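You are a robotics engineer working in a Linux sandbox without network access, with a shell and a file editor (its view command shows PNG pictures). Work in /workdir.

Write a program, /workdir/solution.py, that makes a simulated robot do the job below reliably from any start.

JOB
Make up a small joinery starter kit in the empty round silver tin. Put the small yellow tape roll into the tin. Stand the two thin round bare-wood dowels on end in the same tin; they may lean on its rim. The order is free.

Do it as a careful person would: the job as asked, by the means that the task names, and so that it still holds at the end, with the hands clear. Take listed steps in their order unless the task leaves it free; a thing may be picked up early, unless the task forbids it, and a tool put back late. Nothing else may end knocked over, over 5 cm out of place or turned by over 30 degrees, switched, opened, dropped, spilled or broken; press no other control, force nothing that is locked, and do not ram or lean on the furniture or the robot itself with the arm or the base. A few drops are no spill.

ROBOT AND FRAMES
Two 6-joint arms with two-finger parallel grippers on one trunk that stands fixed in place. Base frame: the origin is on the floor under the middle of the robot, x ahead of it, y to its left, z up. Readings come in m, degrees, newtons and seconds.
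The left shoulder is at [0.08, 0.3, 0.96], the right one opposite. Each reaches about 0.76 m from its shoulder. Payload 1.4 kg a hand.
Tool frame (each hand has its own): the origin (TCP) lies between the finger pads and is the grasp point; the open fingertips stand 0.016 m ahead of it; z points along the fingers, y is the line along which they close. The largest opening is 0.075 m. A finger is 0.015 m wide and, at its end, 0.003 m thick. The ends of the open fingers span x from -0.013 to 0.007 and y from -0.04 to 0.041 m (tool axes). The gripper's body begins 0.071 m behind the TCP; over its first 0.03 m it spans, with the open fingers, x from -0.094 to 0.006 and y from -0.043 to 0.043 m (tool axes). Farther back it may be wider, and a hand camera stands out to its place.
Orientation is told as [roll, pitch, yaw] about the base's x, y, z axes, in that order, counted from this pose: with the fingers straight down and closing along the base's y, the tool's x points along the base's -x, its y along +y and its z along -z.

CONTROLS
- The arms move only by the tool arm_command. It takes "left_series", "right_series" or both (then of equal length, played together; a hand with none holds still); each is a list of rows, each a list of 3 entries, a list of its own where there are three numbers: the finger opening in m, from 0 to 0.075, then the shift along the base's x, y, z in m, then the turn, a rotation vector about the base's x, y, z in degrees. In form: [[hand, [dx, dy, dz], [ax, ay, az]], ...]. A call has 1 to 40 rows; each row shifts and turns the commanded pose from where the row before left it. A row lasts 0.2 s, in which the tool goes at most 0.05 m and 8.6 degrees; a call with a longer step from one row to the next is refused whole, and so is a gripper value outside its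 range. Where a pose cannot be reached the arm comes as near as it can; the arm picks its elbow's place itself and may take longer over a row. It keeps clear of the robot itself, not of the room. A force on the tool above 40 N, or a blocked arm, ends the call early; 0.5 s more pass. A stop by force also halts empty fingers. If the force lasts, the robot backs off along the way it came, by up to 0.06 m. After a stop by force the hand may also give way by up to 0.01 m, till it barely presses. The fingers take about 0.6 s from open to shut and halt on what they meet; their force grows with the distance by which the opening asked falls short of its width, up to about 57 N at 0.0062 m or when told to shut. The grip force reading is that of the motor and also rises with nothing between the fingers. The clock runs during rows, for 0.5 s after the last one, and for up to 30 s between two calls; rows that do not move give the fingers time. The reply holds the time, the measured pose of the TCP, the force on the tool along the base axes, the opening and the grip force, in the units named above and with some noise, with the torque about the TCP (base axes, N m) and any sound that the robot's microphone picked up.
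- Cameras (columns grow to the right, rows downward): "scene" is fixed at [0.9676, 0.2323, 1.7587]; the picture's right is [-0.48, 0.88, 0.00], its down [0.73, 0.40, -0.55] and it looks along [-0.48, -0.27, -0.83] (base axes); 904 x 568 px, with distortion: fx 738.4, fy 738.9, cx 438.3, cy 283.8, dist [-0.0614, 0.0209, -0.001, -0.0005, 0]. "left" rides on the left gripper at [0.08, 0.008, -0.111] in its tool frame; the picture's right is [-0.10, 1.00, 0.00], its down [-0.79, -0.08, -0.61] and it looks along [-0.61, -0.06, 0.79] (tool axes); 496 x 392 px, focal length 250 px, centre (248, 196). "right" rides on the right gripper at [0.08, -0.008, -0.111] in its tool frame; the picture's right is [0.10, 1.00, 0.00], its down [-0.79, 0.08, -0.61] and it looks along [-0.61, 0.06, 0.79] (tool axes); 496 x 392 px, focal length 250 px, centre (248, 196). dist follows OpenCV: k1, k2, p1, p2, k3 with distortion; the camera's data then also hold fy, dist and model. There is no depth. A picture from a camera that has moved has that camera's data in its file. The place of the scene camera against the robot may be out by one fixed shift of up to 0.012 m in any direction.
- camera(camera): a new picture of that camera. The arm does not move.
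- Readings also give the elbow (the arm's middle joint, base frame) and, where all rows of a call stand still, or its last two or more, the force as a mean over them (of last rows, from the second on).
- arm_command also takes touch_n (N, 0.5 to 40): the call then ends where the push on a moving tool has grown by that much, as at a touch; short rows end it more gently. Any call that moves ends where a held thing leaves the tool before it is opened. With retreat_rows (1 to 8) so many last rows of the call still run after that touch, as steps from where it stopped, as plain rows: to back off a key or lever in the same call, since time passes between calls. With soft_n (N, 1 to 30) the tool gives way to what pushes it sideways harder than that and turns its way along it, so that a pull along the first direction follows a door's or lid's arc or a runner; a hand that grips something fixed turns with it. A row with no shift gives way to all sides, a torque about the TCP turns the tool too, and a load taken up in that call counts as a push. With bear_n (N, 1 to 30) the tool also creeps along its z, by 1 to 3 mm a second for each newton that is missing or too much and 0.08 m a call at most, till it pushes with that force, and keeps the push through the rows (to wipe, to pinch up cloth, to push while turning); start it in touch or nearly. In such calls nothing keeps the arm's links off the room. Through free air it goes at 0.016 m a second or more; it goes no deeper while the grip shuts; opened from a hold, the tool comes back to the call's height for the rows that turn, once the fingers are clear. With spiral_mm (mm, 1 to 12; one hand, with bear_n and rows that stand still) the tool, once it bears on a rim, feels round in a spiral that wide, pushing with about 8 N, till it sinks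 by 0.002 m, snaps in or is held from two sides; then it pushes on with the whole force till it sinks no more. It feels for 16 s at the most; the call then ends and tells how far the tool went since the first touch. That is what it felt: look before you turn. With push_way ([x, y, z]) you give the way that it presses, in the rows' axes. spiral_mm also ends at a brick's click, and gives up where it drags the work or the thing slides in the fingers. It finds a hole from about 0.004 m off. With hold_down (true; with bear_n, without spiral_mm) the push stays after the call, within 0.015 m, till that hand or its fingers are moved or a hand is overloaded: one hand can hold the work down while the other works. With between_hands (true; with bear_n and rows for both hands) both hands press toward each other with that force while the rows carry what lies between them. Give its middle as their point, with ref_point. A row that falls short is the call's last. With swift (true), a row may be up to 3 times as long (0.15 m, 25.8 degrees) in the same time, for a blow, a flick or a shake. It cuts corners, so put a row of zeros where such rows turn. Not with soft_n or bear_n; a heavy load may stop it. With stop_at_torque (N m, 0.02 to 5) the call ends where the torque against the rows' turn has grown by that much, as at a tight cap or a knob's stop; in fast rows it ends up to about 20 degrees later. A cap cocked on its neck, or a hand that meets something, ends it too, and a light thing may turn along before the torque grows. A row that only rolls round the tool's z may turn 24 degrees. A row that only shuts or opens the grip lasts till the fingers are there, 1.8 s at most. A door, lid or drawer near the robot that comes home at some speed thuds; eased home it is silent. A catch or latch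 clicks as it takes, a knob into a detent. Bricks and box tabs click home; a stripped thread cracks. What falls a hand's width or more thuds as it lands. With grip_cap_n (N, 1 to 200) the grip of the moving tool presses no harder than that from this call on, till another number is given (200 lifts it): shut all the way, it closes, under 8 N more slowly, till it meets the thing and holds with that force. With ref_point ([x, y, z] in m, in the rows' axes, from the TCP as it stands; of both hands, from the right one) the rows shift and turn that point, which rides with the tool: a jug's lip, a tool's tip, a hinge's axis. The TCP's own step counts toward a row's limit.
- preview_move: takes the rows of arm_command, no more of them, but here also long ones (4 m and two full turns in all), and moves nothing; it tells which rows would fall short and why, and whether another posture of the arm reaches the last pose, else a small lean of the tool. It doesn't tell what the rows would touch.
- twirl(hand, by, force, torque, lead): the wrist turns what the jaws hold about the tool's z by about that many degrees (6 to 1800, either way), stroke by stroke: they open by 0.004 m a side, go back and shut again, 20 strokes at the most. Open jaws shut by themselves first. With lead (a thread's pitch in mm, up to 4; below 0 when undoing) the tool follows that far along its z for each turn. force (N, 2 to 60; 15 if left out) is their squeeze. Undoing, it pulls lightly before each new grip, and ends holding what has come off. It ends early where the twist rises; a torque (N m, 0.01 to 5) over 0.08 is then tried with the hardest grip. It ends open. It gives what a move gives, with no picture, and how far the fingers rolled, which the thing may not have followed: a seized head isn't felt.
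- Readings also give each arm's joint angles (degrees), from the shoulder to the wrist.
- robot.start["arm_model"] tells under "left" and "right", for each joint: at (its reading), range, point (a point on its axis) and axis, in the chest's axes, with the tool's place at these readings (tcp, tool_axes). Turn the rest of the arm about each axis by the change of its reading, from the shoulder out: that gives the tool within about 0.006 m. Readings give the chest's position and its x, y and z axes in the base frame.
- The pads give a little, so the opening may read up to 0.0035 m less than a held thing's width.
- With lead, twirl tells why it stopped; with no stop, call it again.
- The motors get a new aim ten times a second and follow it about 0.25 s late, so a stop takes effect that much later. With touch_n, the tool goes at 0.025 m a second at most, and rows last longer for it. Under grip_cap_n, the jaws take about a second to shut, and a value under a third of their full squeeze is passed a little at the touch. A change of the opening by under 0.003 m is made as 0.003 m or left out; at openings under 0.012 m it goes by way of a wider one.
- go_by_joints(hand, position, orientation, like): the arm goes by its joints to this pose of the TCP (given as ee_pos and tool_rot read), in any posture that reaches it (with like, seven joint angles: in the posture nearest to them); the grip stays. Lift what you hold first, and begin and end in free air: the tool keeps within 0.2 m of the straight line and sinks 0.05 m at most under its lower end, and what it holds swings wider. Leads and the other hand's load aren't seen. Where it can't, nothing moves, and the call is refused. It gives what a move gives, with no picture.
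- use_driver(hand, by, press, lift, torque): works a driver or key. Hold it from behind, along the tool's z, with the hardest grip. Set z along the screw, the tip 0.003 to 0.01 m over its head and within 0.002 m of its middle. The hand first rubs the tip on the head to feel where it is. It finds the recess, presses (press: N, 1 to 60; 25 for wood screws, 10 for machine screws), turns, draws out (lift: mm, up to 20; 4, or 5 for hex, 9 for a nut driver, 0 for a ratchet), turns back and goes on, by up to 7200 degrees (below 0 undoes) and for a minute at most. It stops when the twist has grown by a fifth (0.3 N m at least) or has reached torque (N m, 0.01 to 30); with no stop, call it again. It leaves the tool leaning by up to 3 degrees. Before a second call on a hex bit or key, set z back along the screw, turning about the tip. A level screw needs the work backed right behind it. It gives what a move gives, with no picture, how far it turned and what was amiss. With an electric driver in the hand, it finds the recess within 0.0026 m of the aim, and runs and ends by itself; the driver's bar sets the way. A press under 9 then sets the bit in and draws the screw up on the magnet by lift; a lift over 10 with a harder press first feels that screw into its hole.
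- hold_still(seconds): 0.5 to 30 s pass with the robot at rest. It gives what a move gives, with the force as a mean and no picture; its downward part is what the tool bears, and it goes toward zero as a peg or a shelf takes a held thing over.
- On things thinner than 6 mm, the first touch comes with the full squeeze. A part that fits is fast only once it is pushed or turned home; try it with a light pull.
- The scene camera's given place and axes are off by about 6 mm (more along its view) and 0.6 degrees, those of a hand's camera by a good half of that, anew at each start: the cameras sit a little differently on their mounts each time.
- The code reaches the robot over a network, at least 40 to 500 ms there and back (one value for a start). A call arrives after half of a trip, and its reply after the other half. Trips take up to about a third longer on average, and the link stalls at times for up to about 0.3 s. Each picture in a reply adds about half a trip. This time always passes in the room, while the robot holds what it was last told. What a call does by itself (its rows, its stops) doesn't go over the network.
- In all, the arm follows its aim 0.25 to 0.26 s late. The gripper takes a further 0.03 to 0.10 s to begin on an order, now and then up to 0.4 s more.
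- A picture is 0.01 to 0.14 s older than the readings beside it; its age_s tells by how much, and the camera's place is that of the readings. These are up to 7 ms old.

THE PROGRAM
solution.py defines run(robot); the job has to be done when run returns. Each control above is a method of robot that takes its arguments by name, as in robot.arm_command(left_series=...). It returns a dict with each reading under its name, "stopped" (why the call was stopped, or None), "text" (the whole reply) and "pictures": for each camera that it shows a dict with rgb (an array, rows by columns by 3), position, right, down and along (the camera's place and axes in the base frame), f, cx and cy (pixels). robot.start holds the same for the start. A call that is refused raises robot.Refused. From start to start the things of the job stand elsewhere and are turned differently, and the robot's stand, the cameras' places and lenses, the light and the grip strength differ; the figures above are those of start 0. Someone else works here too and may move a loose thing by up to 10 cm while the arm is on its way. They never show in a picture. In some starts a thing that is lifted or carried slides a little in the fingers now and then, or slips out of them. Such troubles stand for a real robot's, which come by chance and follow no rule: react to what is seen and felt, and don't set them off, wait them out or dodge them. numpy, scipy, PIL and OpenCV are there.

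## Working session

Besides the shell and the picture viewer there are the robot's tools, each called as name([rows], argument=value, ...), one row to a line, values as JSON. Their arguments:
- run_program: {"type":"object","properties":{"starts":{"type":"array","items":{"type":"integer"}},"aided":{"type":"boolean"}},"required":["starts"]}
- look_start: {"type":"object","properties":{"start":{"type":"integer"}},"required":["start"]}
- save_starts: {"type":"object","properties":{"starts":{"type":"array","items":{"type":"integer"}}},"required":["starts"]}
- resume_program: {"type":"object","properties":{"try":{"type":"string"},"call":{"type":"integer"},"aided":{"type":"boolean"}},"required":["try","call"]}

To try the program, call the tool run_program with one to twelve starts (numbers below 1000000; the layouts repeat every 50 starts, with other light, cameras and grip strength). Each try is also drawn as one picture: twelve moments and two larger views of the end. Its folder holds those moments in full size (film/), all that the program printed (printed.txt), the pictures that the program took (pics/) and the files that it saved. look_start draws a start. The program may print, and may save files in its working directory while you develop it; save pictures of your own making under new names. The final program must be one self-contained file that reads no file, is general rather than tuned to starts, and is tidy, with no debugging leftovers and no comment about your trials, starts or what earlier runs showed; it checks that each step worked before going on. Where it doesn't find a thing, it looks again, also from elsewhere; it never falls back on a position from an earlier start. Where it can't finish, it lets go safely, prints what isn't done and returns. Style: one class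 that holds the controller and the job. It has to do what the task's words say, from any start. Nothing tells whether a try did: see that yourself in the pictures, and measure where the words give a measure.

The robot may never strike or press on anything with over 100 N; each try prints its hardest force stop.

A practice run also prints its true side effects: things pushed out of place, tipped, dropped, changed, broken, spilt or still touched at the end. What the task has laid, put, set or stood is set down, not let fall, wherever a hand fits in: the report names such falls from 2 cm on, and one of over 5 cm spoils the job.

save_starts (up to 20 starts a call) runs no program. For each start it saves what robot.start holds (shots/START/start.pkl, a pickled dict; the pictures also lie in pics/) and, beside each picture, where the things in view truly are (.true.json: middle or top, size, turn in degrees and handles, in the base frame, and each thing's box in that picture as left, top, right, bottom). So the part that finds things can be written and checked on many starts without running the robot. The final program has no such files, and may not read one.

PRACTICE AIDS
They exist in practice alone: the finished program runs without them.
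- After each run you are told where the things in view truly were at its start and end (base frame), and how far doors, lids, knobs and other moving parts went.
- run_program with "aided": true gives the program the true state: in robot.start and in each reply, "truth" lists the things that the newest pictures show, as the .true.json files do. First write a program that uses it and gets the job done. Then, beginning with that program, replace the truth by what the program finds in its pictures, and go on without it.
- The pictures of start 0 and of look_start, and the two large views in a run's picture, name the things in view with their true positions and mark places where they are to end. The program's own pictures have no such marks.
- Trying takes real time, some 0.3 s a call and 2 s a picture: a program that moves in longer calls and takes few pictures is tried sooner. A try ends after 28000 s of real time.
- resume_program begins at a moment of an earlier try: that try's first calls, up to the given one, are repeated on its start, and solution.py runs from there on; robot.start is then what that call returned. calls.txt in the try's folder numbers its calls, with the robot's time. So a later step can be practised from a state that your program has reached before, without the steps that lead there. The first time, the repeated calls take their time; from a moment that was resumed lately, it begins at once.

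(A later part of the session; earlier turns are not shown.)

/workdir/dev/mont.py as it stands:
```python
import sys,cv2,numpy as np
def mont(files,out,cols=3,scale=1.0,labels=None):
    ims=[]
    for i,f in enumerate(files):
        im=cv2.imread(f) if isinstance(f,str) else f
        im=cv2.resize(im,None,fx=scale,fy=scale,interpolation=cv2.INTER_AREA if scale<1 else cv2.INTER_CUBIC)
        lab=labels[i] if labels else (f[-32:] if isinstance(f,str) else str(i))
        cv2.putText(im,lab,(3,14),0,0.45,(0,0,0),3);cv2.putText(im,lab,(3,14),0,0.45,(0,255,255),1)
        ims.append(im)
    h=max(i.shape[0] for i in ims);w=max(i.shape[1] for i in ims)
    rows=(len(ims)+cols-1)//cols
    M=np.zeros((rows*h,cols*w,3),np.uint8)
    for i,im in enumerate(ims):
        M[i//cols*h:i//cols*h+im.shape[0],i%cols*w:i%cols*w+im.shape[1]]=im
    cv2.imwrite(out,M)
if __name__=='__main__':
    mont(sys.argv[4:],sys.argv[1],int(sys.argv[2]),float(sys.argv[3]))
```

View /workdir/dev/m1.png

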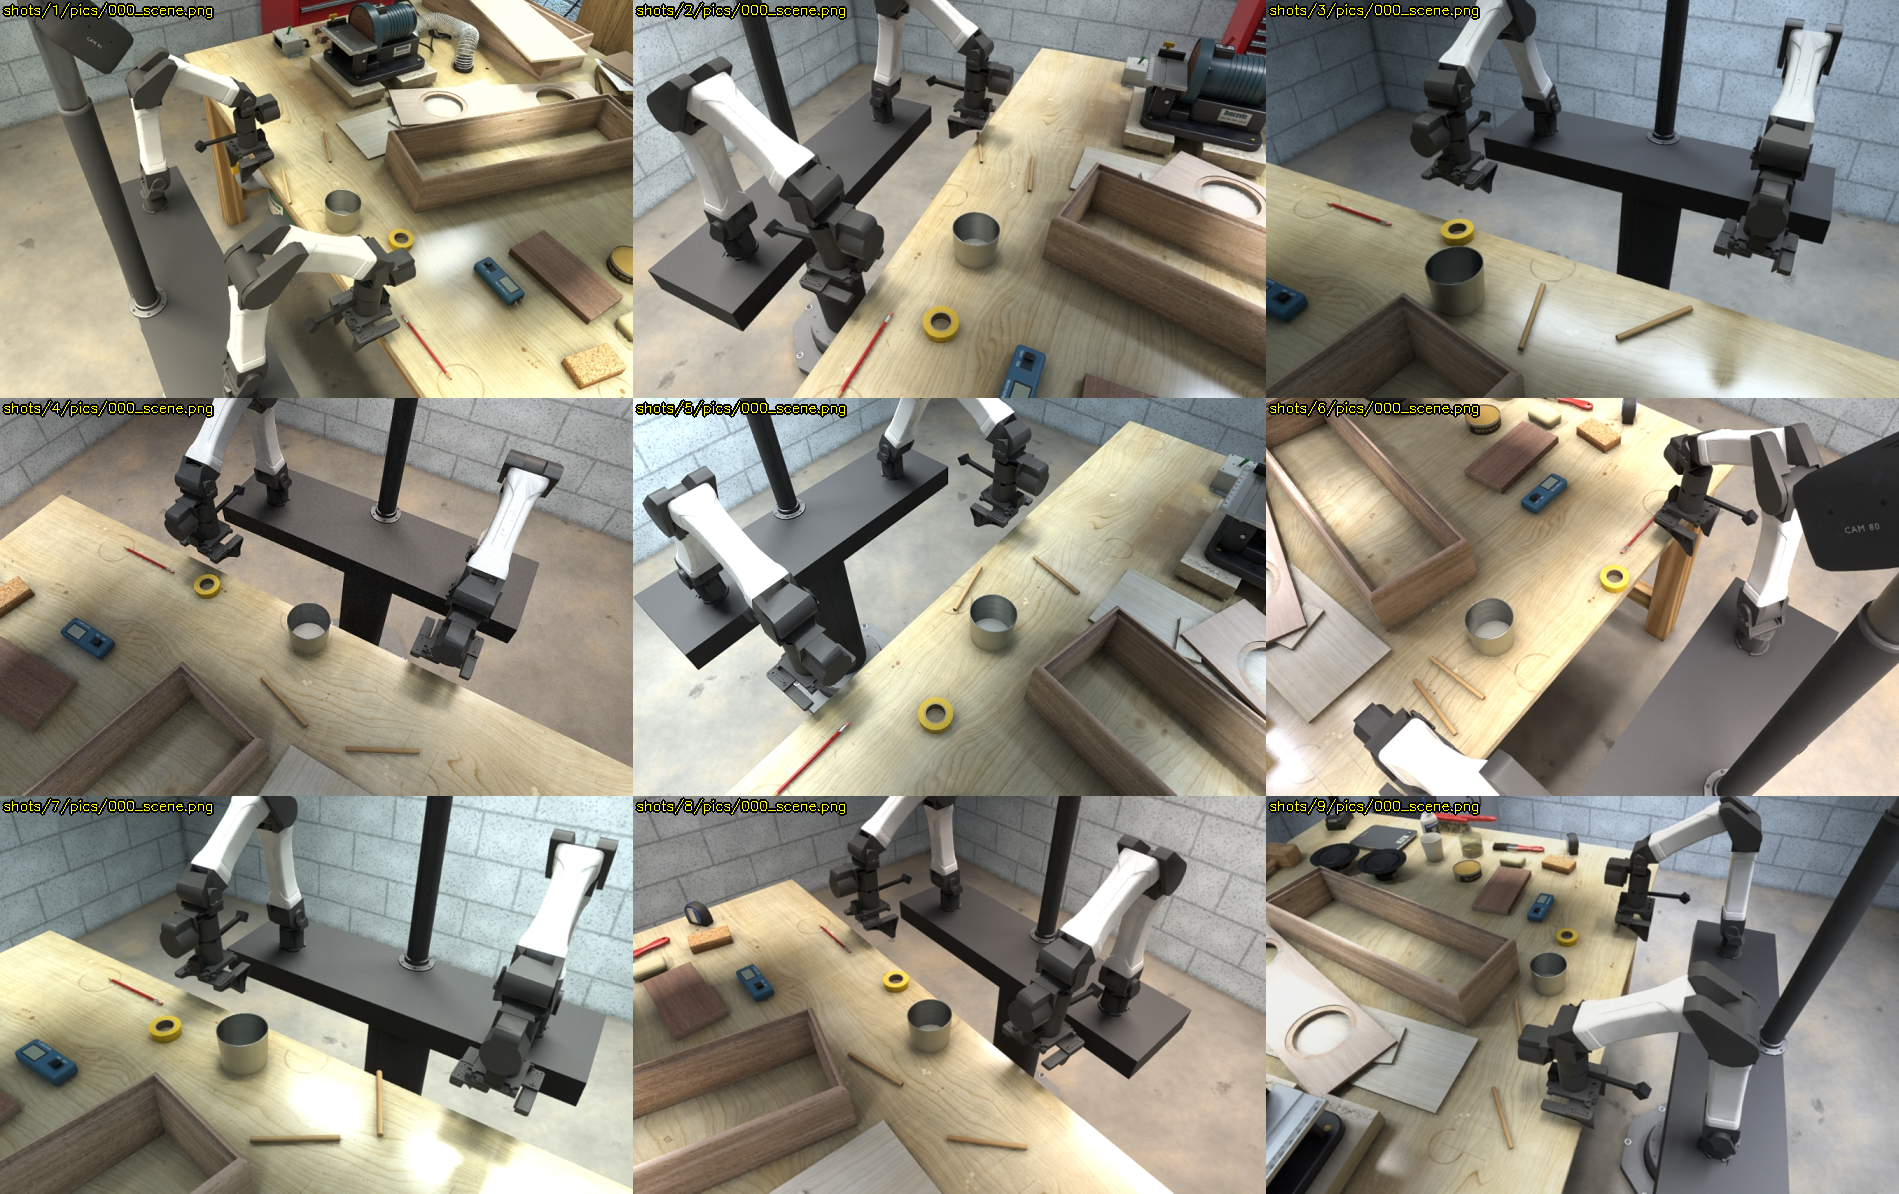

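View /workdir/dev/m2.png

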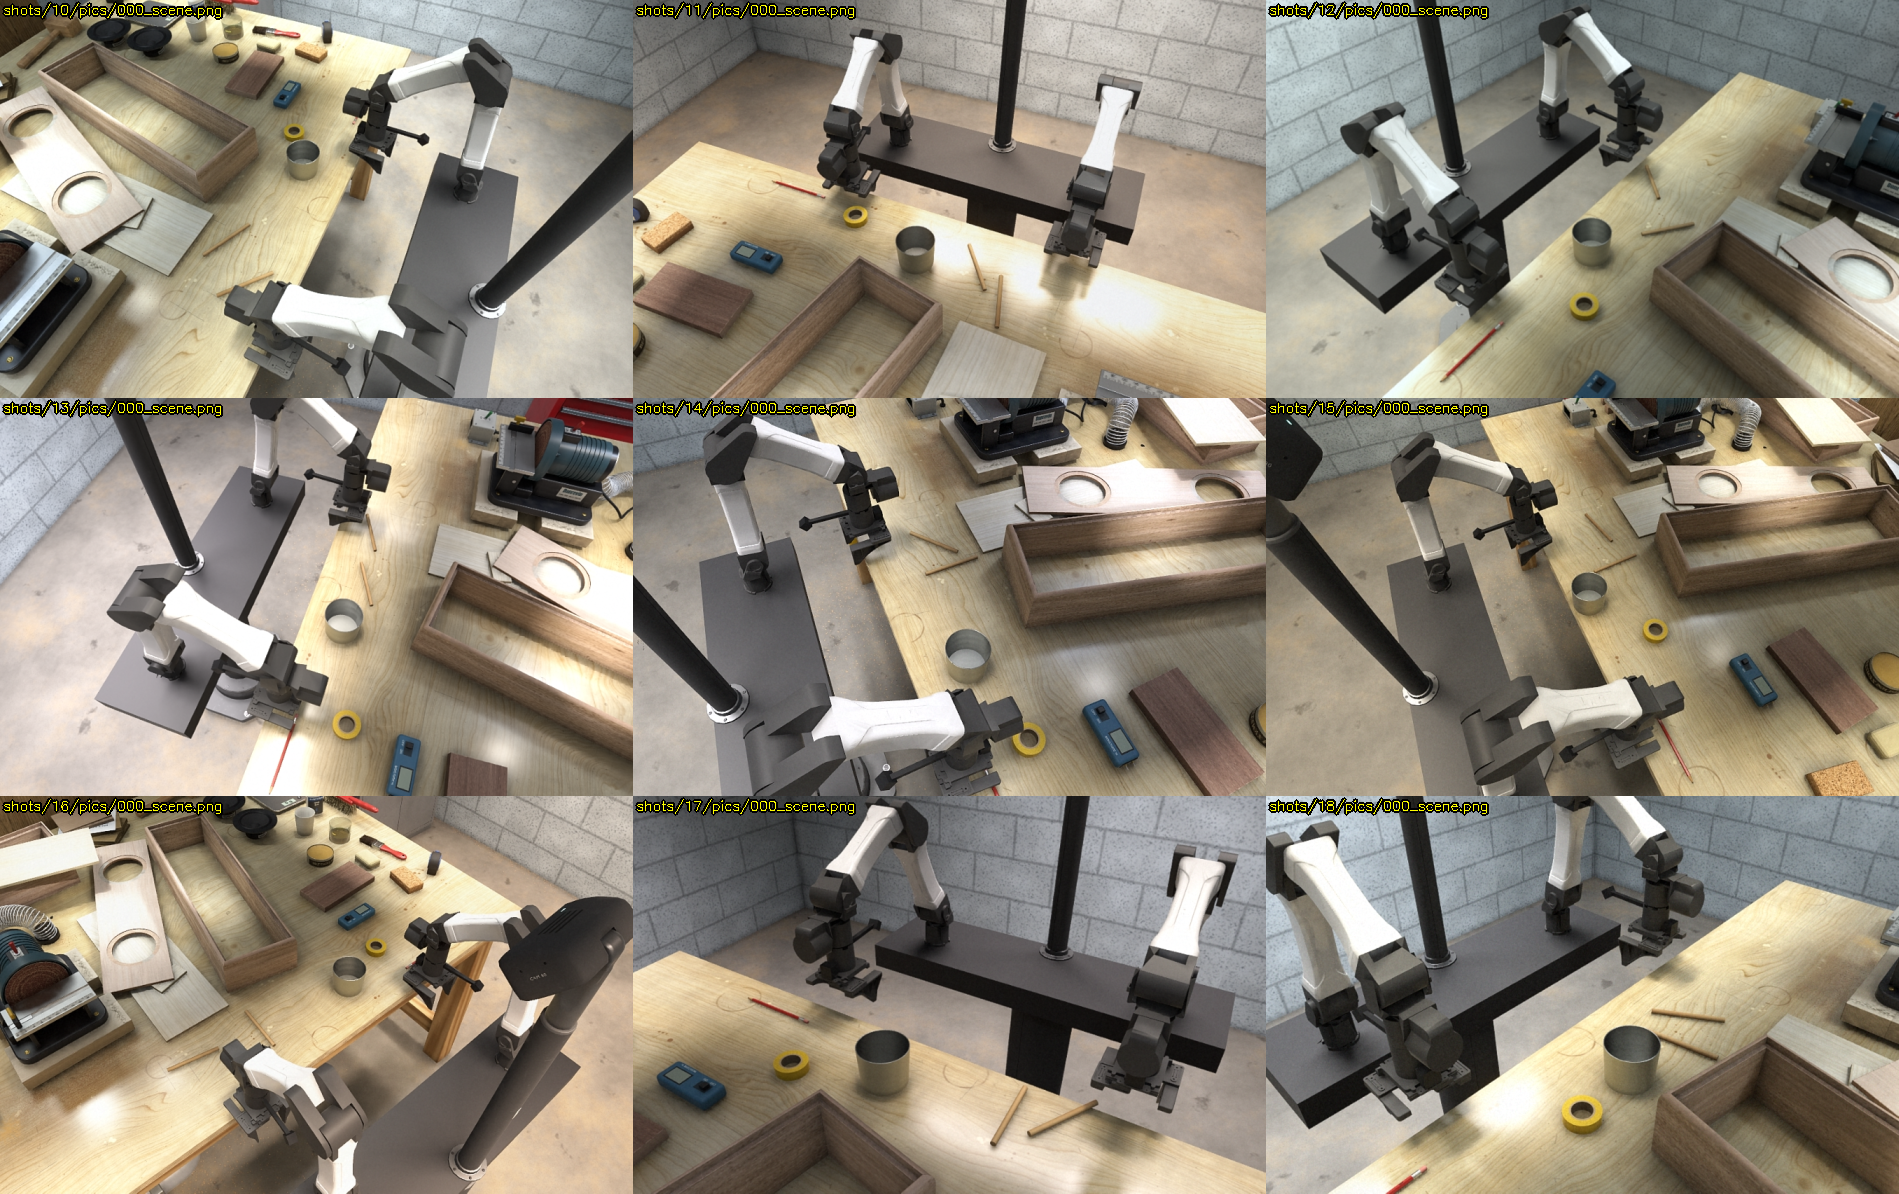

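```bash
cd /workdir; cat > dev/base.py <<'E'
import numpy as np, pickle, time, os, sys
from scipy.spatial.transform import Rotation as Rot
R0=np.diag([-1.,1.,-1.])
def rpy2R(rpy): return Rot.from_euler('xyz',rpy,degrees=True).as_matrix()@R0
def R2rpy(R): return Rot.from_matrix(R@R0.T).as_euler('xyz',degrees=True)
class Ex:
    def __init__(s,robot):
        s.r=robot; s.last=robot.start; s.log=[('start',None,robot.start)]
        s.cmd={h:s.pose(h) for h in('left','right')}; s.open={'left':.075,'right':.075}
    def pose(s,h): return np.array(s.last[h+'_ee_pos']),rpy2R(s.last[h+'_tool_rot'])
    def call(s,name,**k):
        t=time.time()
        r=getattr(s.r,name)(**k); s.log.append((name,k,r))
        if 'left_ee_pos' in r: s.last=r
        s.dt=time.time()-t
        return r
    def move(s,h,p,R,step=.03,ang=6,hold=0,op=None,quiet=False,**k):
        if op is not None: s.open[h]=op
        p=np.array(p,float); p0,Rr=s.cmd[h]
        rv=Rot.from_matrix(R@Rr.T).as_rotvec(degrees=True); d=p-p0
        n=int(max(1,np.ceil(np.linalg.norm(d)/step),np.ceil(np.linalg.norm(rv)/ang)))
        rows=[[s.open[h],(d/n).tolist(),(rv/n).tolist()]]*n+[[s.open[h],[0,0,0],[0,0,0]]]*hold
        r=s.call('arm_command',**{h+'_series':rows},**k); s.cmd[h]=(p,R)
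        q,Q=s.pose(h)
        if not quiet: print(len(s.log)-1,h,'t',r['time'],'to',np.round(p,3),'err mm',np.round((q-p)*1e3,1),'rot',np.round(Rot.from_matrix(Q@R.T).as_rotvec(degrees=True),1),'F',r[h+'_force'],r['stopped'],list(r['pictures']),'%.1fs'%s.dt)
        return r
    def save(s): pickle.dump(s.log,open('log.pkl','wb'))
E
cat dev/base.py > solution.py; cat >> solution.py <<'E'
def run(robot):
    print(os.getcwd(), os.path.exists('/workdir/dev/base.py'), [a for a in dir(robot) if a[0]!='_'])
    e=Ex(robot)
    print(robot.start.get('truth'))
    r=e.move('left',[.33,.3,1.05],rpy2R([0,0,0])); print(r['text']); print(r.keys())
    e.move('right',[.33,-.3,1.05],rpy2R([0,0,0]))
    r=e.call('camera',camera='left'); print(r['text'],r.keys(),e.dt)
    r=e.call('hold_still',seconds=1); print(r['text'],e.dt)
    r=e.call('preview_move',left_series=[[.075,[.4,0,0],[0,0,0]]]); print(r,e.dt)
    for p,rp in [([.40,.2,1.03],[0,0,0]),([.45,.15,1.0],[0,-15,-20]),([.42,.02,1.05],[0,-15,-35]),([.42,.02,1.05],[0,-15,20]),([.42,.02,1.05],[0,-15,-90]),([.40,.1,1.05],[0,-50,-35]),([.33,.3,1.05],[0,0,0])]:
        e.move('left',p,rpy2R(rp))
        e.call('camera',camera='left')
    e.call('camera',camera='scene')
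    e.save()
E
```

```text
(no output)
```

run_program(starts=[4], aided=true)

```text
start 4: the program ran to its end; ended at 26 s after 20 calls; force stops 0; side effects: none; picture: runs/002_start4/film.png
truly, at the start (base frame, m): insulating tape middle [0.441, -0.258, 0.889], turned 63.0 degrees; scrap tin middle [0.439, 0.025, 0.918], turned 131.0 degrees; beech dowel middle [0.585, 0.272, 0.885], turned -62.0 degrees; beech dowel middle [0.595, 0.056, 0.885], turned 72.0 degrees; pencil middle [0.445, -0.45, 0.884], turned -90.0 degrees; blast gate middle [0.419, 0.53, 0.64], slid to 0.0 (shut 0.0, open 0.07); meter switch middle [0.695, -0.359, 0.91], slid to 0.0 (shut 0.0, open 0.012); moisture meter middle [0.695, -0.406, 0.893], turned -90.0 degrees
truly, at the end (base frame, m): insulating tape middle [0.441, -0.258, 0.889], turned 63.0 degrees; scrap tin middle [0.439, 0.025, 0.918], turned 131.0 degrees; beech dowel middle [0.585, 0.272, 0.885], turned -62.0 degrees; beech dowel middle [0.595, 0.056, 0.885], turned 72.0 degrees; pencil middle [0.445, -0.45, 0.884], turned -90.0 degrees; meter switch middle [0.695, -0.359, 0.91], slid to 0.0 (shut 0.0, open 0.012); moisture meter middle [0.695, -0.406, 0.893], turned -90.0 degrees
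truly, parts that move: blast gate slides from 0 (shut) to 70 (open) mm: 0 at the start, 0 to 0 on the way, 0 at the end; meter switch slides from 0 (shut) to 12 (open) mm: 0 at the start, 0 to 0 on the way, 0 at the end
.075
right_grasp_force: 0.0
right_joint angles: [-0.3, 8.8, 0.0, 83.5, 87.5, 90.2, -0.3]
right_elbow: [0.1201, -0.2999, 1.2211]
chest position: [-0.0, -0.0, 0.96]
chest axes: [[1.0, 0.0, 0.0], [0.0, 1.0, 0.0], [0.0, 0.0, 1.0]] 0.9838783740997314
{'stopped': None, 'text': 'left hand would fall short: row 1 (row 1: joint 4 at its end (1 is at the shoulder); short by 0.389 m and 0.0 degrees; no clear posture reaches the last pose from here)', 'left hand would fall short': 'row 1 (row 1: joint 4 at its end (1 is at the shoulder); short by 0.389 m and 0.0 degrees; no clear posture reaches the last pose from here)', 'truth': [{'name': 'insulating tape', 'centre': [0.441, -0.258, 0.889], 'size': [0.062, 0.062, 0.019], 'yaw': 63.0, 'tilt': 0, 'foot_top_z': [0.88, 0.899]}, {'name': 'scrap tin', 'centre': [0.439, 0.025, 0.918], 'size': [0.092, 0.09, 0.075], 'yaw': 131.0, 'tilt': 0, 'foot_top_z': [0.88, 0.955]}, {'name': 'beech dowel', 'centre': [0.585, 0.272, 0.885], 'size': [0.14, 0.01, 0.01], 'yaw': -62.0, 'tilt': 0, 'foot_top_z': [0.88, 0.89]}, {'name': 'beech dowel', 'centre': [0.595, 0.056, 0.885], 'size': [0.14, 0.01, 0.01], 'yaw': 72.0, 'tilt': 0, 'foot_top_z': [0.88, 0.89]}, {'name': 'pencil', 'centre': [0.445, -0.45, 0.884], 'size': [0.172, 0.008, 0.008], 'yaw': -90.0, 'tilt': 0, 'foot_top_z': [0.88, 0.888]}, {'name': 'meter switch', 'centre': [0.695, -0.359, 0.91], 'handles': [[0.695, -0.359, 0.912]], 'moves': 'slides', 'axis': [0.0, -1.0, 0.0], 'now': 0.0, 'shut_open': [0.0, 0.012]}, {'name': 'moisture meter', 'centre': [0.695, -0.406, 0.893], 'size': [0.136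, 0.05, 0.026], 'yaw': -90.0, 'tilt': 0, 'foot_top_z': [0.88, 0.906]}], 'pictures': {}} 0.4998142719268799
6 left t 7.9 to [0.4  0.2  1.03] err mm [-19.8  18.4 -15. ] rot [-0.7 -0.7 -0.1] F [-5.1, 1.7, -2.0] None [] 1.0s
8 left t 9.9 to [0.45 0.15 1.  ] err mm [-16.   19.5 -13.6] rot [-0.3 -0.6  0.4] F [5.2, -2.4, 3.5] None [] 1.0s
10 left t 11.8 to [0.42 0.02 1.05] err mm [-19.5  21.1 -15.7] rot [-0.9 -0.5 -0.1] F [-7.4, 6.1, -5.0] None [] 1.1s
12 left t 14.8 to [0.42 0.02 1.05] err mm [-19.5  19.5 -25.5] rot [ -0.5  -0.7 -11.5] F [5.9, -4.3, 2.4] None [] 1.6s
14 left t 19.1 to [0.42 0.02 1.05] err mm [-20.9  20.8 -22.6] rot [-1.4 -0.   9.2] F [2.8, -1.6, 1.8] None [] 2.3s
16 left t 22.3 to [0.4  0.1  1.05] err mm [-21.1  19.3 -23.4] rot [-5.2  2.3  6.6] F [3.6, -2.6, 2.4] None [] 1.6s
18 left t 25.5 to [0.33 0.3  1.05] err mm [-21.5  17.5 -23.7] rot [ 1.7 -1.9  8.8] F [-2.5, -0.6, -1.9] None [] 1.7s
```

```bash
cd /workdir; ls -R runs/002_start4 | head -50; cut -c1-400 runs/002_start4/printed.txt | head -60; cut -c1-200 runs/002_start4/calls.txt
```

```text
runs/002_start4:
calls.txt
film
film.png
log.pkl
pics
printed.txt
solution.py

runs/002_start4/film:
00_0s.png
01_6s.png
02_6s.png
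03_12s.png
04_12s.png
05_19s.png
06_19s.png
07_25s.png
08_25s.png
09_26s.png
10_26s.png
11_26s.png

runs/002_start4/pics:
000_left.json
000_left.png
000_right.json
000_right.png
000_scene.json
000_scene.png
003_left.json
003_left.png
008_left.json
008_left.png
010_left.json
010_left.png
013_left.json
013_left.png
015_left.json
015_left.png
018_left.json
018_left.png
020_left.json
020_left.png
023_left.json
023_left.png
024_scene.json
024_scene.png
/workdir/runs/002_start4 True ['Refused', 'start']
[{'name': 'insulating tape', 'centre': [0.441, -0.258, 0.889], 'size': [0.062, 0.062, 0.019], 'yaw': 63.0, 'tilt': 0, 'foot_top_z': [0.88, 0.899]}, {'name': 'scrap tin', 'centre': [0.439, 0.025, 0.918], 'size': [0.092, 0.09, 0.075], 'yaw': 131.0, 'tilt': 0, 'foot_top_z': [0.88, 0.955]}, {'name': 'beech dowel', 'centre': [0.585, 0.272, 0.885], 'size': [0.14, 0.01, 0.01], 'yaw': -62.0, 'tilt': 0, 'f
1 left t 1.9 to [0.33 0.3  1.05] err mm [ -5.5  -1.4 -19. ] rot [-0.2 -0.1 -0.1] F [-4.7, -0.2, -2.5] None [] 1.2s
time: 1.9
left_ee_pos: [0.3245, 0.2986, 1.031]
left_tool_rot: [-0.2, -0.1, -0.1]
left_force: [-4.7, -0.2, -2.5]
left_torque: [-0.02, -0.03, -0.02]
left_opening: 0.075
left_grasp_force: 0.0
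left_joint angles: [0.1, 8.9, 0.0, 83.3, 87.6, 89.8, 0.1]
left_elbow: [0.121, 0.3, 1.221]
left hand out of reach, approached as far as the arm can: row 6 (row 6: joint 4 at its end (1 is at the shoulder); short by 0.018 m and 0.0 degrees)
right_ee_pos: [0.3064, -0.3023, 0.8842]
right_tool_rot: [-0.3, -0.2, 0.1]
right_force: [-0.3, -0.2, 0.0]
right_torque: [0.01, -0.01, -0.01]
right_opening: 0.075
right_grasp_force: 0.2
right_joint angles: [-0.3, 8.0, 0.0, 118.4, 53.5, 90.3, -0.4]
right_elbow: [0.117, -0.2999, 1.221]
left joints allow a turn about the tool's z of: [120.0, -120.0]
chest position: [-0.0, -0.0, 0.96]
chest axes: [[1.0, 0.0, 0.0], [0.0, 1.0, 0.0], [0.0, 0.0, 1.0]]
dict_keys(['stopped', 'text', 'time', 'left_ee_pos', 'left_tool_rot', 'left_force', 'left_torque', 'left_opening', 'left_grasp_force', 'left_joint angles', 'left_elbow', 'left hand out of reach, approached as far as the arm can', 'right_ee_pos', 'right_tool_rot', 'right_force', 'right_torque', 'right_opening', 'right_grasp_force', 'right_joint angles', 'right_elbow', "left joints allow a turn abou
2 right t 4.0 to [ 0.33 -0.3   1.05] err mm [ -6.   -2.3 -19.5] rot [-0.2 -0.1 -0. ] F [-4.6, -0.6, -3.5] None [] 1.3s
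taken dict_keys(['stopped', 'text', 'taken', 'truth', 'pictures']) 0.5567245483398438
time: 6.0
left_ee_pos: [0.3247, 0.2986, 1.0311]
left_tool_rot: [-0.2, -0.2, -0.1]
left_force: [-4.6, -1.1, -2.7]
left_mean force: [-3.61, 0.05, -2.93]
left_torque: [-0.02, 0.0, -0.03]
left_opening: 0.075
left_grasp_force: 0.1
left_joint angles: [0.2, 8.9, 0.0, 83.3, 87.6, 89.8, 0.1]
left_elbow: [0.121, 0.3, 1.221]
right_ee_pos: [0.3242, -0.3022, 1.0305]
right_tool_rot: [-0.2, -0.1, 0.0]
right_force: [-4.1, -0.4, -2.5]
right_mean force: [-3.82, -0.66, -3.01]
right_torque: [0.01, -0.07, 0.02]
right_opening: 0.075
right_grasp_force: 0.0
right_joint angles: [-0.3, 8.8, 0.0, 83.5, 87.5, 90.2, -0.3]
right_elbow: [0.1201, -0.2999, 1.2211]
chest position: [-0.0, -0.0, 0.96]
chest axes: [[1.0, 0.0, 0.0], [0.0, 1.0, 0.0], [0.0, 0.0, 1.0]] 0.9838783740997314
{'stopped': None, 'text': 'left hand would fall short: row 1 (row 1: joint 4 at its end (1 is at the shoulder); short by 0.389 m and 0.0 degrees; no clear posture reaches the last pose from here)', 'left hand would fall short': 'row 1 (row 1: joint 4 at its end (1 is at the shoulder); short by 0.389 m and 0.0 degrees; no clear posture reaches the last pose from here)', 'truth': [{'name': 'insulati
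6 left t 7.9 to [0.4  0.2  1.03] err mm [-19.8  18.4 -15. ] rot [-0.7 -0.7 -0.1] F [-5.1, 1.7, -2.0] None [] 1.0s
8 left t 9.9 to [0.45 0.15 1.  ] err mm [-16.   19.5 -13.6] rot [-0.3 -0.6  0.4] F [5.2, -2.4, 3.5] None [] 1.0s
10 left t 11.8 to [0.42 0.02 1.05] err mm [-19.5  21.1 -15.7] rot [-0.9 -0.5 -0.1] F [-7.4, 6.1, -5.0] None [] 1.1s
12 left t 14.8 to [0.42 0.02 1.05] err mm [-19.5  19.5 -25.5] rot [ -0.5  -0.7 -11.5] F [5.9, -4.3, 2.4] None [] 1.6s
14 left t 19.1 to [0.42 0.02 1.05] err mm [-20.9  20.8 -22.6] rot [-1.4 -0.   9.2] F [2.8, -1.6, 1.8] None [] 2.3s
16 left t 22.3 to [0.4  0.1  1.05] err mm [-21.1  19.3 -23.4] rot [-5.2  2.3  6.6] F [3.6, -2.6, 2.4] None [] 1.6s
18 left t 25.5 to [0.33 0.3  1.05] err mm [-21.5  17.5 -23.7] rot [ 1.7 -1.9  8.8] F [-2.5, -0.6, -1.9] None [] 1.7s
1 1.9 s arm_command
2 4.0 s arm_command
3 4.2 s camera
4 6.0 s hold_still
5 6.2 s preview_move
6 7.9 s arm_command
7 8.1 s camera
8 9.9 s arm_command
9 10.1 s camera
10 11.8 s arm_command
11 12.0 s camera
12 14.8 s arm_command
13 15.1 s camera
14 19.1 s arm_command
15 19.3 s camera
16 22.3 s arm_command
17 22.5 s camera
18 25.5 s arm_command
19 25.7 s camera
20 25.9 s camera
```

View /workdir/runs/002_start4/film.png

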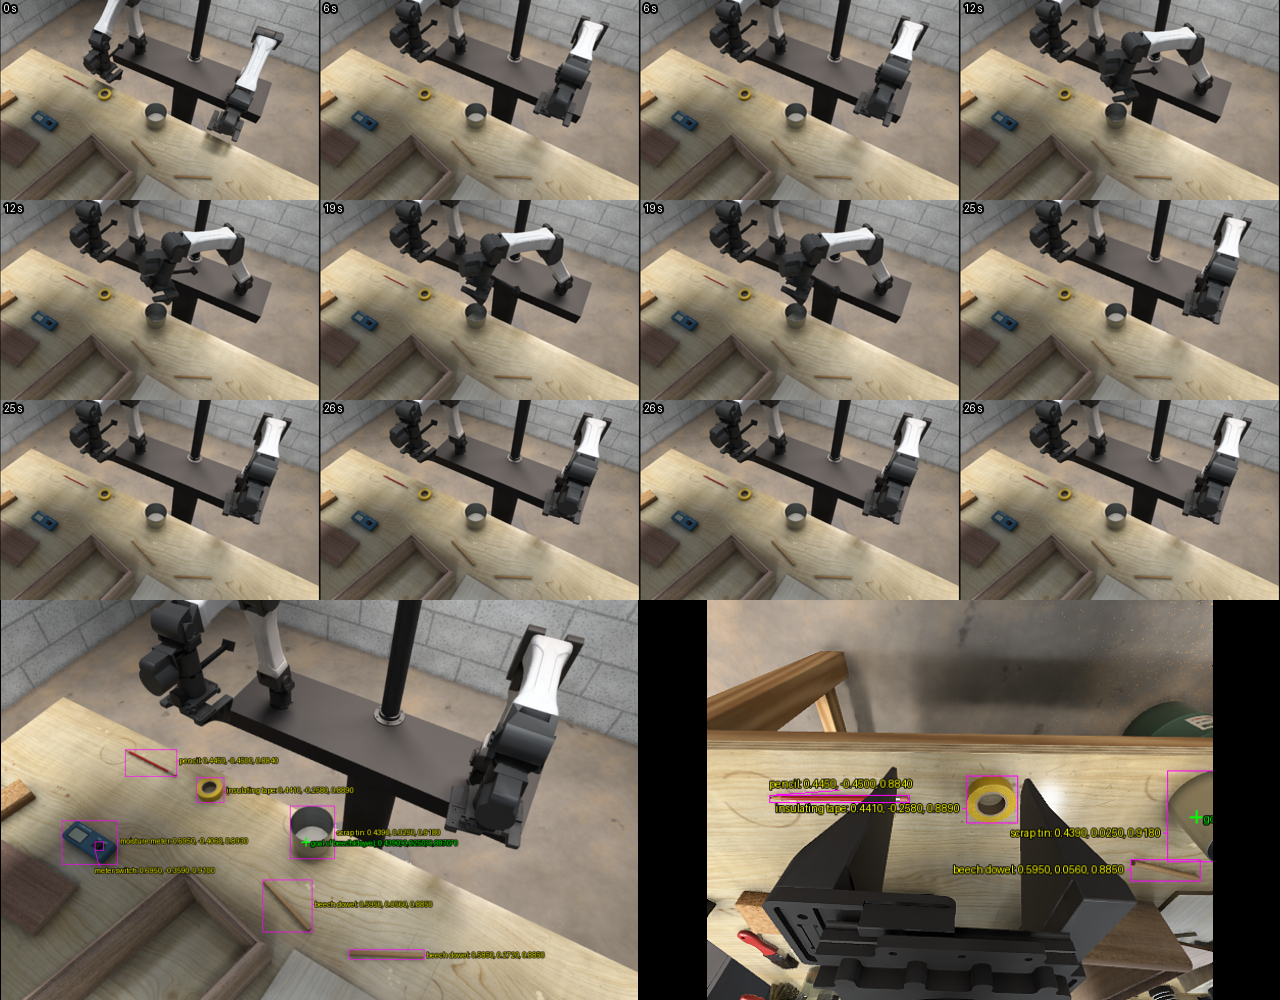

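```bash
cd /workdir; python3 - <<'E'
import pickle
L=pickle.load(open('runs/002_start4/log.pkl','rb'))
for i,(n,k,r) in enumerate(L):
    if n=='arm_command' and i>5:
        print(i,len(k['left_series']),k['left_series'][0]); print('\n'.join(l for l in r['text'].split('\n') if l.startswith('left') and not any(w in l for w in ('force','torque','opening','elbow'))))
E
python3 dev/mont.py dev/m1.png 4 1 runs/002_start4/pics/0{03,08,10,13,15,18,20,23}_left.png
```

```text
6 5 [0.075, [0.014000000000000002, -0.019999999999999997, -0.0040000000000000036], [0.0, 0.0, 0.0]]
left_ee_pos: [0.3802, 0.2184, 1.015]
left_tool_rot: [-0.7, -0.7, -0.1]
left_joint angles: [12.4, 23.0, 0.0, 68.7, 87.4, 89.5, 12.4]
left hand out of reach, approached as far as the arm can: row 5 (row 5: joint 4 at its end (1 is at the shoulder); short by 0.024 m and 0.0 degrees)
left joints allow a turn about the tool's z of: [130.0, -110.0]
8 5 [0.075, [0.009999999999999998, -0.010000000000000004, -0.006000000000000005], [-0.5235865464954303, -2.969406862135957, -3.977034663910222]]
left_ee_pos: [0.434, 0.1695, 0.9864]
left_tool_rot: [-0.1, -15.7, -19.6]
left_joint angles: [19.2, 22.9, 0.0, 74.9, 66.6, 89.8, -0.4]
left joints allow a turn about the tool's z of: [120.0, -120.0]
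10 5 [0.075, [-0.006000000000000005, -0.026000000000000002, 0.010000000000000009], [-1.9260737638200937e-17, -2.5133000667975484e-16, -3.0000000000000004]]
left_ee_pos: [0.4005, 0.0411, 1.0343]
left_tool_rot: [-0.5, -15.9, -35.0]
left_joint angles: [37.1, 35.7, 0.0, 43.9, 84.5, 90.1, 2.0]
left joints allow a turn about the tool's z of: [120.0, -120.0]
12 10 [0.075, [0.0, 0.0, 0.0], [1.3518157426068826e-17, 1.455852875884967e-16, 5.499999999999998]]
left_ee_pos: [0.4005, 0.0395, 1.0245]
left_tool_rot: [-0.7, -15.6, 8.7]
left_joint angles: [37.4, 36.8, 0.0, 44.2, 87.5, 100.6, 44.9]
left hand out of reach, approached as far as the arm can: row 10 (row 10: joint 4 at its end (1 is at the shoulder); short by 0.002 m and 6.0 degrees)
left joints allow a turn about the tool's z of: [0.0, -70.0]
14 19 [0.075, [0.0, 0.0, 0.0], [-6.746709488617262e-17, -8.750795309698028e-17, -5.7894736842105265]]
left_ee_pos: [0.3991, 0.0408, 1.0274]
left_tool_rot: [-0.1, -16.4, -80.8]
left_joint angles: [37.0, 36.2, 0.0, 44.5, 87.3, 78.7, -42.6]
left hand out of reach, approached as far as the arm can: row 16 (row 16: joint 4 at its end (1 is at the shoulder); short by 0.002 m and 3.0 degrees)
left joints allow a turn about the tool's z of: [70.0, 0.0]
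16 11 [0.075, [-0.0018181818181818147, 0.007272727272727273, 0.0], [-2.930719977746068, -1.5256362548083502, 4.8387000160470395]]
left_ee_pos: [0.3789, 0.1193, 1.0266]
left_tool_rot: [-8.9, -50.5, -21.5]
left_joint angles: [27.0, -14.1, 0.0, 118.9, 24.3, 85.4, 3.5]
left joints allow a turn about the tool's z of: [120.0, -120.0]
18 11 [0.075, [-0.006363636363636364, 0.01818181818181818, 0.0], [1.3871894296811047, 4.399602785069781, 2.9748373320088377]]
left_ee_pos: [0.3085, 0.3175, 1.0263]
left_tool_rot: [1.5, -2.0, 8.8]
left_joint angles: [-3.8, 3.7, 0.0, 89.9, 84.5, 91.7, 5.0]
left joints allow a turn about the tool's z of: [130.0, -120.0]
```

View /workdir/dev/m1.png

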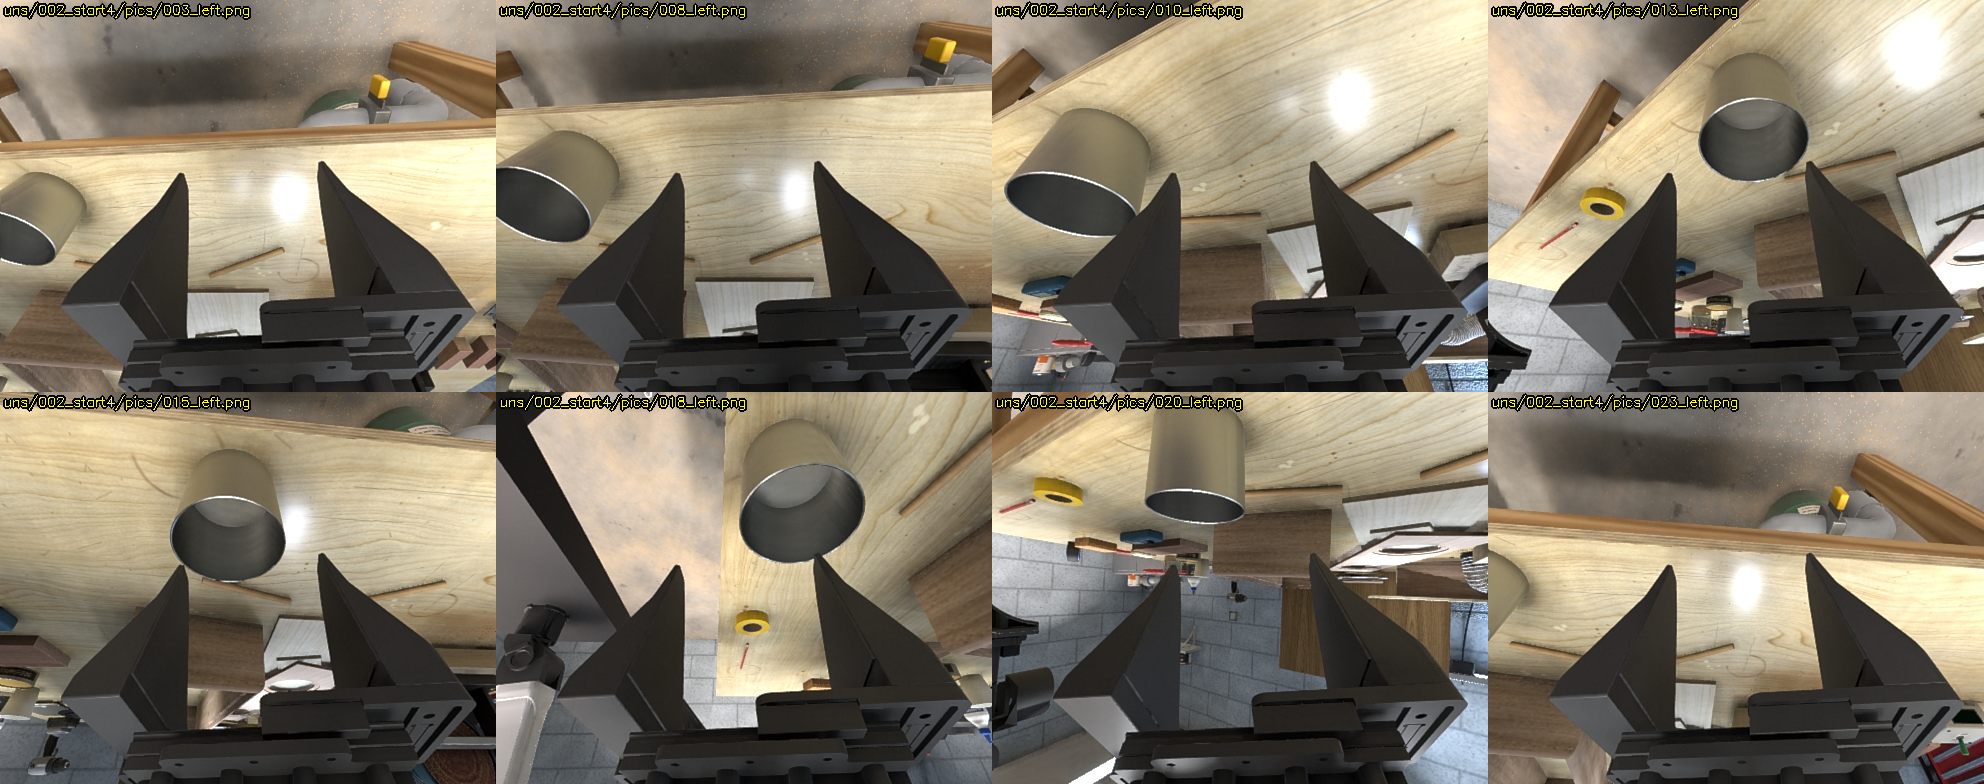

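```bash
cd /workdir; cat > dev/kin.py <<'E'
import numpy as np
from scipy.spatial.transform import Rotation as Rot
def rot(axis,ang):
    axis=np.asarray(axis,float); return Rot.from_rotvec(np.multiply.outer(np.radians(ang),axis/np.linalg.norm(axis))).as_matrix()
def poe(m,q,chest=np.array([0,0,.96])):
    R=np.eye(3);t=np.zeros(3);pts=[];axs=[]
    for i in range(7):
        a=np.array(m['axis'][i]);p=np.array(m['point'][i])
        pts.append(R@p+t+chest);axs.append(R@a)
        if not a.any(): continue
        Q=rot(a,q[i]-m['at'][i]); t=t+R@(p-Q@p); R=R@Q
    return R@m['tcp']+t+chest,R@np.array(m['tool_axes']).T,np.array(pts),np.array(axs)
E
python3 - <<'E'
import pickle,sys,numpy as np
sys.path.insert(0,'dev')
from kin import *; from base import *
np.set_printoptions(precision=4,suppress=True,linewidth=160)
for s in (0,4,9):
  st=pickle.load(open(f'shots/{s}/start.pkl','rb'))
  for h in('left','right'):
    p,R,pts,axs=poe(st['arm_model'][h],[0,0,0,90,0,90,0])
    print(s,h,p,R.ravel());print(pts[[0,1,3,4,5,6]].ravel());print(axs[[0,1,3,4,5,6]].ravel())
    c=st['pictures'][h];Rt=rpy2R(st[h+'_tool_rot']);print(' cam',Rt.T@(c['position']-st[h+'_ee_pos']),Rt.T@c['right'],Rt.T@c['down'],Rt.T@c['along'],c['f'],c['cx'],c['cy'],c.keys())
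L=pickle.load(open('runs/002_start4/log.pkl','rb'))
m=L[0][2]['arm_model']['left']
for n,k,r in L:
    if 'left_ee_pos' in r:
        p,R,_,_=poe(m,r['left_joint angles'])
        print((p-r['left_ee_pos'])*1e3,Rot.from_matrix(R@rpy2R(r['left_tool_rot']).T).as_rotvec(degrees=True))
E
```

```text
0 left [0.5652 0.3    1.24  ] [ 0.0001 -0.0001  1.     -0.0001  1.      0.0001 -1.     -0.0001  0.0001]
[0.06   0.3    0.9191 0.08   0.3    0.96   0.08   0.2999 1.224  0.325  0.3    1.284  0.399  0.3    1.3236 0.4343 0.3    1.284 ]
[ 0.      0.     -1.     -0.      1.      0.     -0.      1.     -0.     -0.      1.     -0.     -0.0001 -0.      1.     -1.     -0.0001 -0.0001]
 cam [ 0.0805  0.0074 -0.1116] [-0.0975  0.9952  0.0005] [-0.7882 -0.0768 -0.6105] [-0.6077 -0.0599  0.7919] 249.5 248.0 196.0 dict_keys(['position', 'right', 'down', 'along', 'f', 'cx', 'cy', 'age_s', 'rgb'])
0 right [ 0.5652 -0.3     1.2401] [ 0.0001 -0.      1.      0.0001  1.     -0.0001 -1.      0.      0.0001]
[ 0.06   -0.3     0.9191  0.08   -0.3     0.96    0.08   -0.3     1.224   0.3249 -0.3     1.2841  0.3989 -0.3     1.3236  0.4342 -0.3     1.2841]
[ 0.      0.      1.      0.0001  1.      0.      0.0001  1.     -0.      0.0001  1.     -0.      0.0001 -0.     -1.      1.     -0.0001  0.0001]
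 cam [ 0.08   -0.0083 -0.1105] [ 0.0984  0.9952 -0.    ] [-0.7874  0.0778 -0.6115] [-0.6086  0.0601  0.7913] 249.5 248.0 196.0 dict_keys(['position', 'right', 'down', 'along', 'f', 'cx', 'cy', 'age_s', 'rgb'])
4 left [0.5653 0.3    1.24  ] [-0.      0.0001  1.     -0.      1.     -0.     -1.      0.     -0.    ]
[0.06   0.3    0.9191 0.08   0.2999 0.96   0.08   0.3    1.224  0.325  0.3    1.284  0.399  0.3    1.3235 0.4343 0.3    1.284 ]
[ 0.  0. -1.  0.  1.  0.  0.  1. -0.  0.  1. -0.  0. -0.  1. -1.  0.  0.]
 cam [ 0.0803  0.0074 -0.1115] [-0.1001  0.995   0.0005] [-0.7878 -0.0789 -0.6109] [-0.6078 -0.0615  0.7917] 249.5 248.0 196.0 dict_keys(['position', 'right', 'down', 'along', 'f', 'cx', 'cy', 'age_s', 'rgb'])
4 right [ 0.5653 -0.3     1.24  ] [ 0.      0.0001  1.      0.0001  1.     -0.0001 -1.      0.0001  0.    ]
[ 0.06   -0.3     0.9191  0.08   -0.3     0.96    0.08   -0.3     1.224   0.3251 -0.2999  1.284   0.399  -0.3     1.3235  0.4344 -0.3     1.2839]
[ 0.      0.      1.      0.      1.      0.      0.      1.     -0.      0.      1.      0.     -0.      0.     -1.      1.     -0.0001  0.    ]
 cam [ 0.08   -0.0082 -0.1107] [0.0958 0.9954 0.0008] [-0.7878  0.0763 -0.6111] [-0.6083  0.0579  0.7915] 249.5 248.0 196.0 dict_keys(['position', 'right', 'down', 'along', 'f', 'cx', 'cy', 'age_s', 'rgb'])
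9 left [0.5653 0.2999 1.24  ] [-0.      0.0001  1.      0.      1.     -0.0002 -1.      0.      0.0001]
[0.06   0.3    0.9191 0.08   0.3    0.96   0.08   0.3    1.224  0.325  0.3    1.284  0.399  0.3    1.3235 0.4343 0.2999 1.284 ]
[ 0.      0.     -1.      0.0001  1.      0.      0.0001  1.      0.      0.0001  1.      0.     -0.0001 -0.      1.     -1.      0.0002 -0.0001]
 cam [ 0.0804  0.0072 -0.1117] [-0.0973  0.9952 -0.001 ] [-0.7865 -0.0775 -0.6128] [-0.6098 -0.0588  0.7903] 249.5 248.0 196.0 dict_keys(['position', 'right', 'down', 'along', 'f', 'cx', 'cy', 'age_s', 'rgb'])
9 right [ 0.5653 -0.3     1.24  ] [ 0.0001 -0.0001  1.     -0.0001  1.      0.     -1.     -0.      0.0001]
[ 0.06   -0.3     0.9191  0.08   -0.2999  0.96    0.08   -0.2999  1.224   0.3251 -0.3     1.284   0.3991 -0.3     1.3235  0.4344 -0.3     1.284 ]
[ 0.      0.      1.      0.      1.      0.      0.      1.     -0.      0.      1.     -0.      0.0001 -0.     -1.      1.      0.      0.0001]
 cam [ 0.0795 -0.0076 -0.1102] [0.0963 0.9953 0.    ] [-0.7868  0.0761 -0.6125] [-0.6096  0.0591  0.7905] 249.5 248.0 196.0 dict_keys(['position', 'right', 'down', 'along', 'f', 'cx', 'cy', 'age_s', 'rgb'])
[ 0.0062 -0.0744 -0.149 ] [-0.0019  0.0997 -0.0003]
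[ 0.2878  0.2328 -0.0655] [-0.0032 -0.0982  0.0997]
[ 0.1878  0.2328 -0.0655] [-0.0031  0.0018  0.0997]
[ 0.0854 -0.2294 -0.1655] [-0.0031  0.0018 -0.0003]
[ 0.3506 -0.0948 -0.1228] [ 0.0156 -0.0697  0.1005]
[-0.2953  0.0218 -0.2872] [ 0.0418  0.0917 -0.0132]
[-0.1465 -0.1316  0.1877] [ 0.0263 -0.0087 -0.0132]
[ 0.0453  0.1223 -0.0162] [-0.0787  0.0187 -0.045 ]
[-0.2923 -0.3571  0.1151] [-0.014  -0.0768  0.0331]
[-0.0096  0.1879 -0.3002] [ 0.0334 -0.0005  0.0259]
[ 0.3513  0.0798 -0.0033] [ 0.0309 -0.035   0.0016]
```

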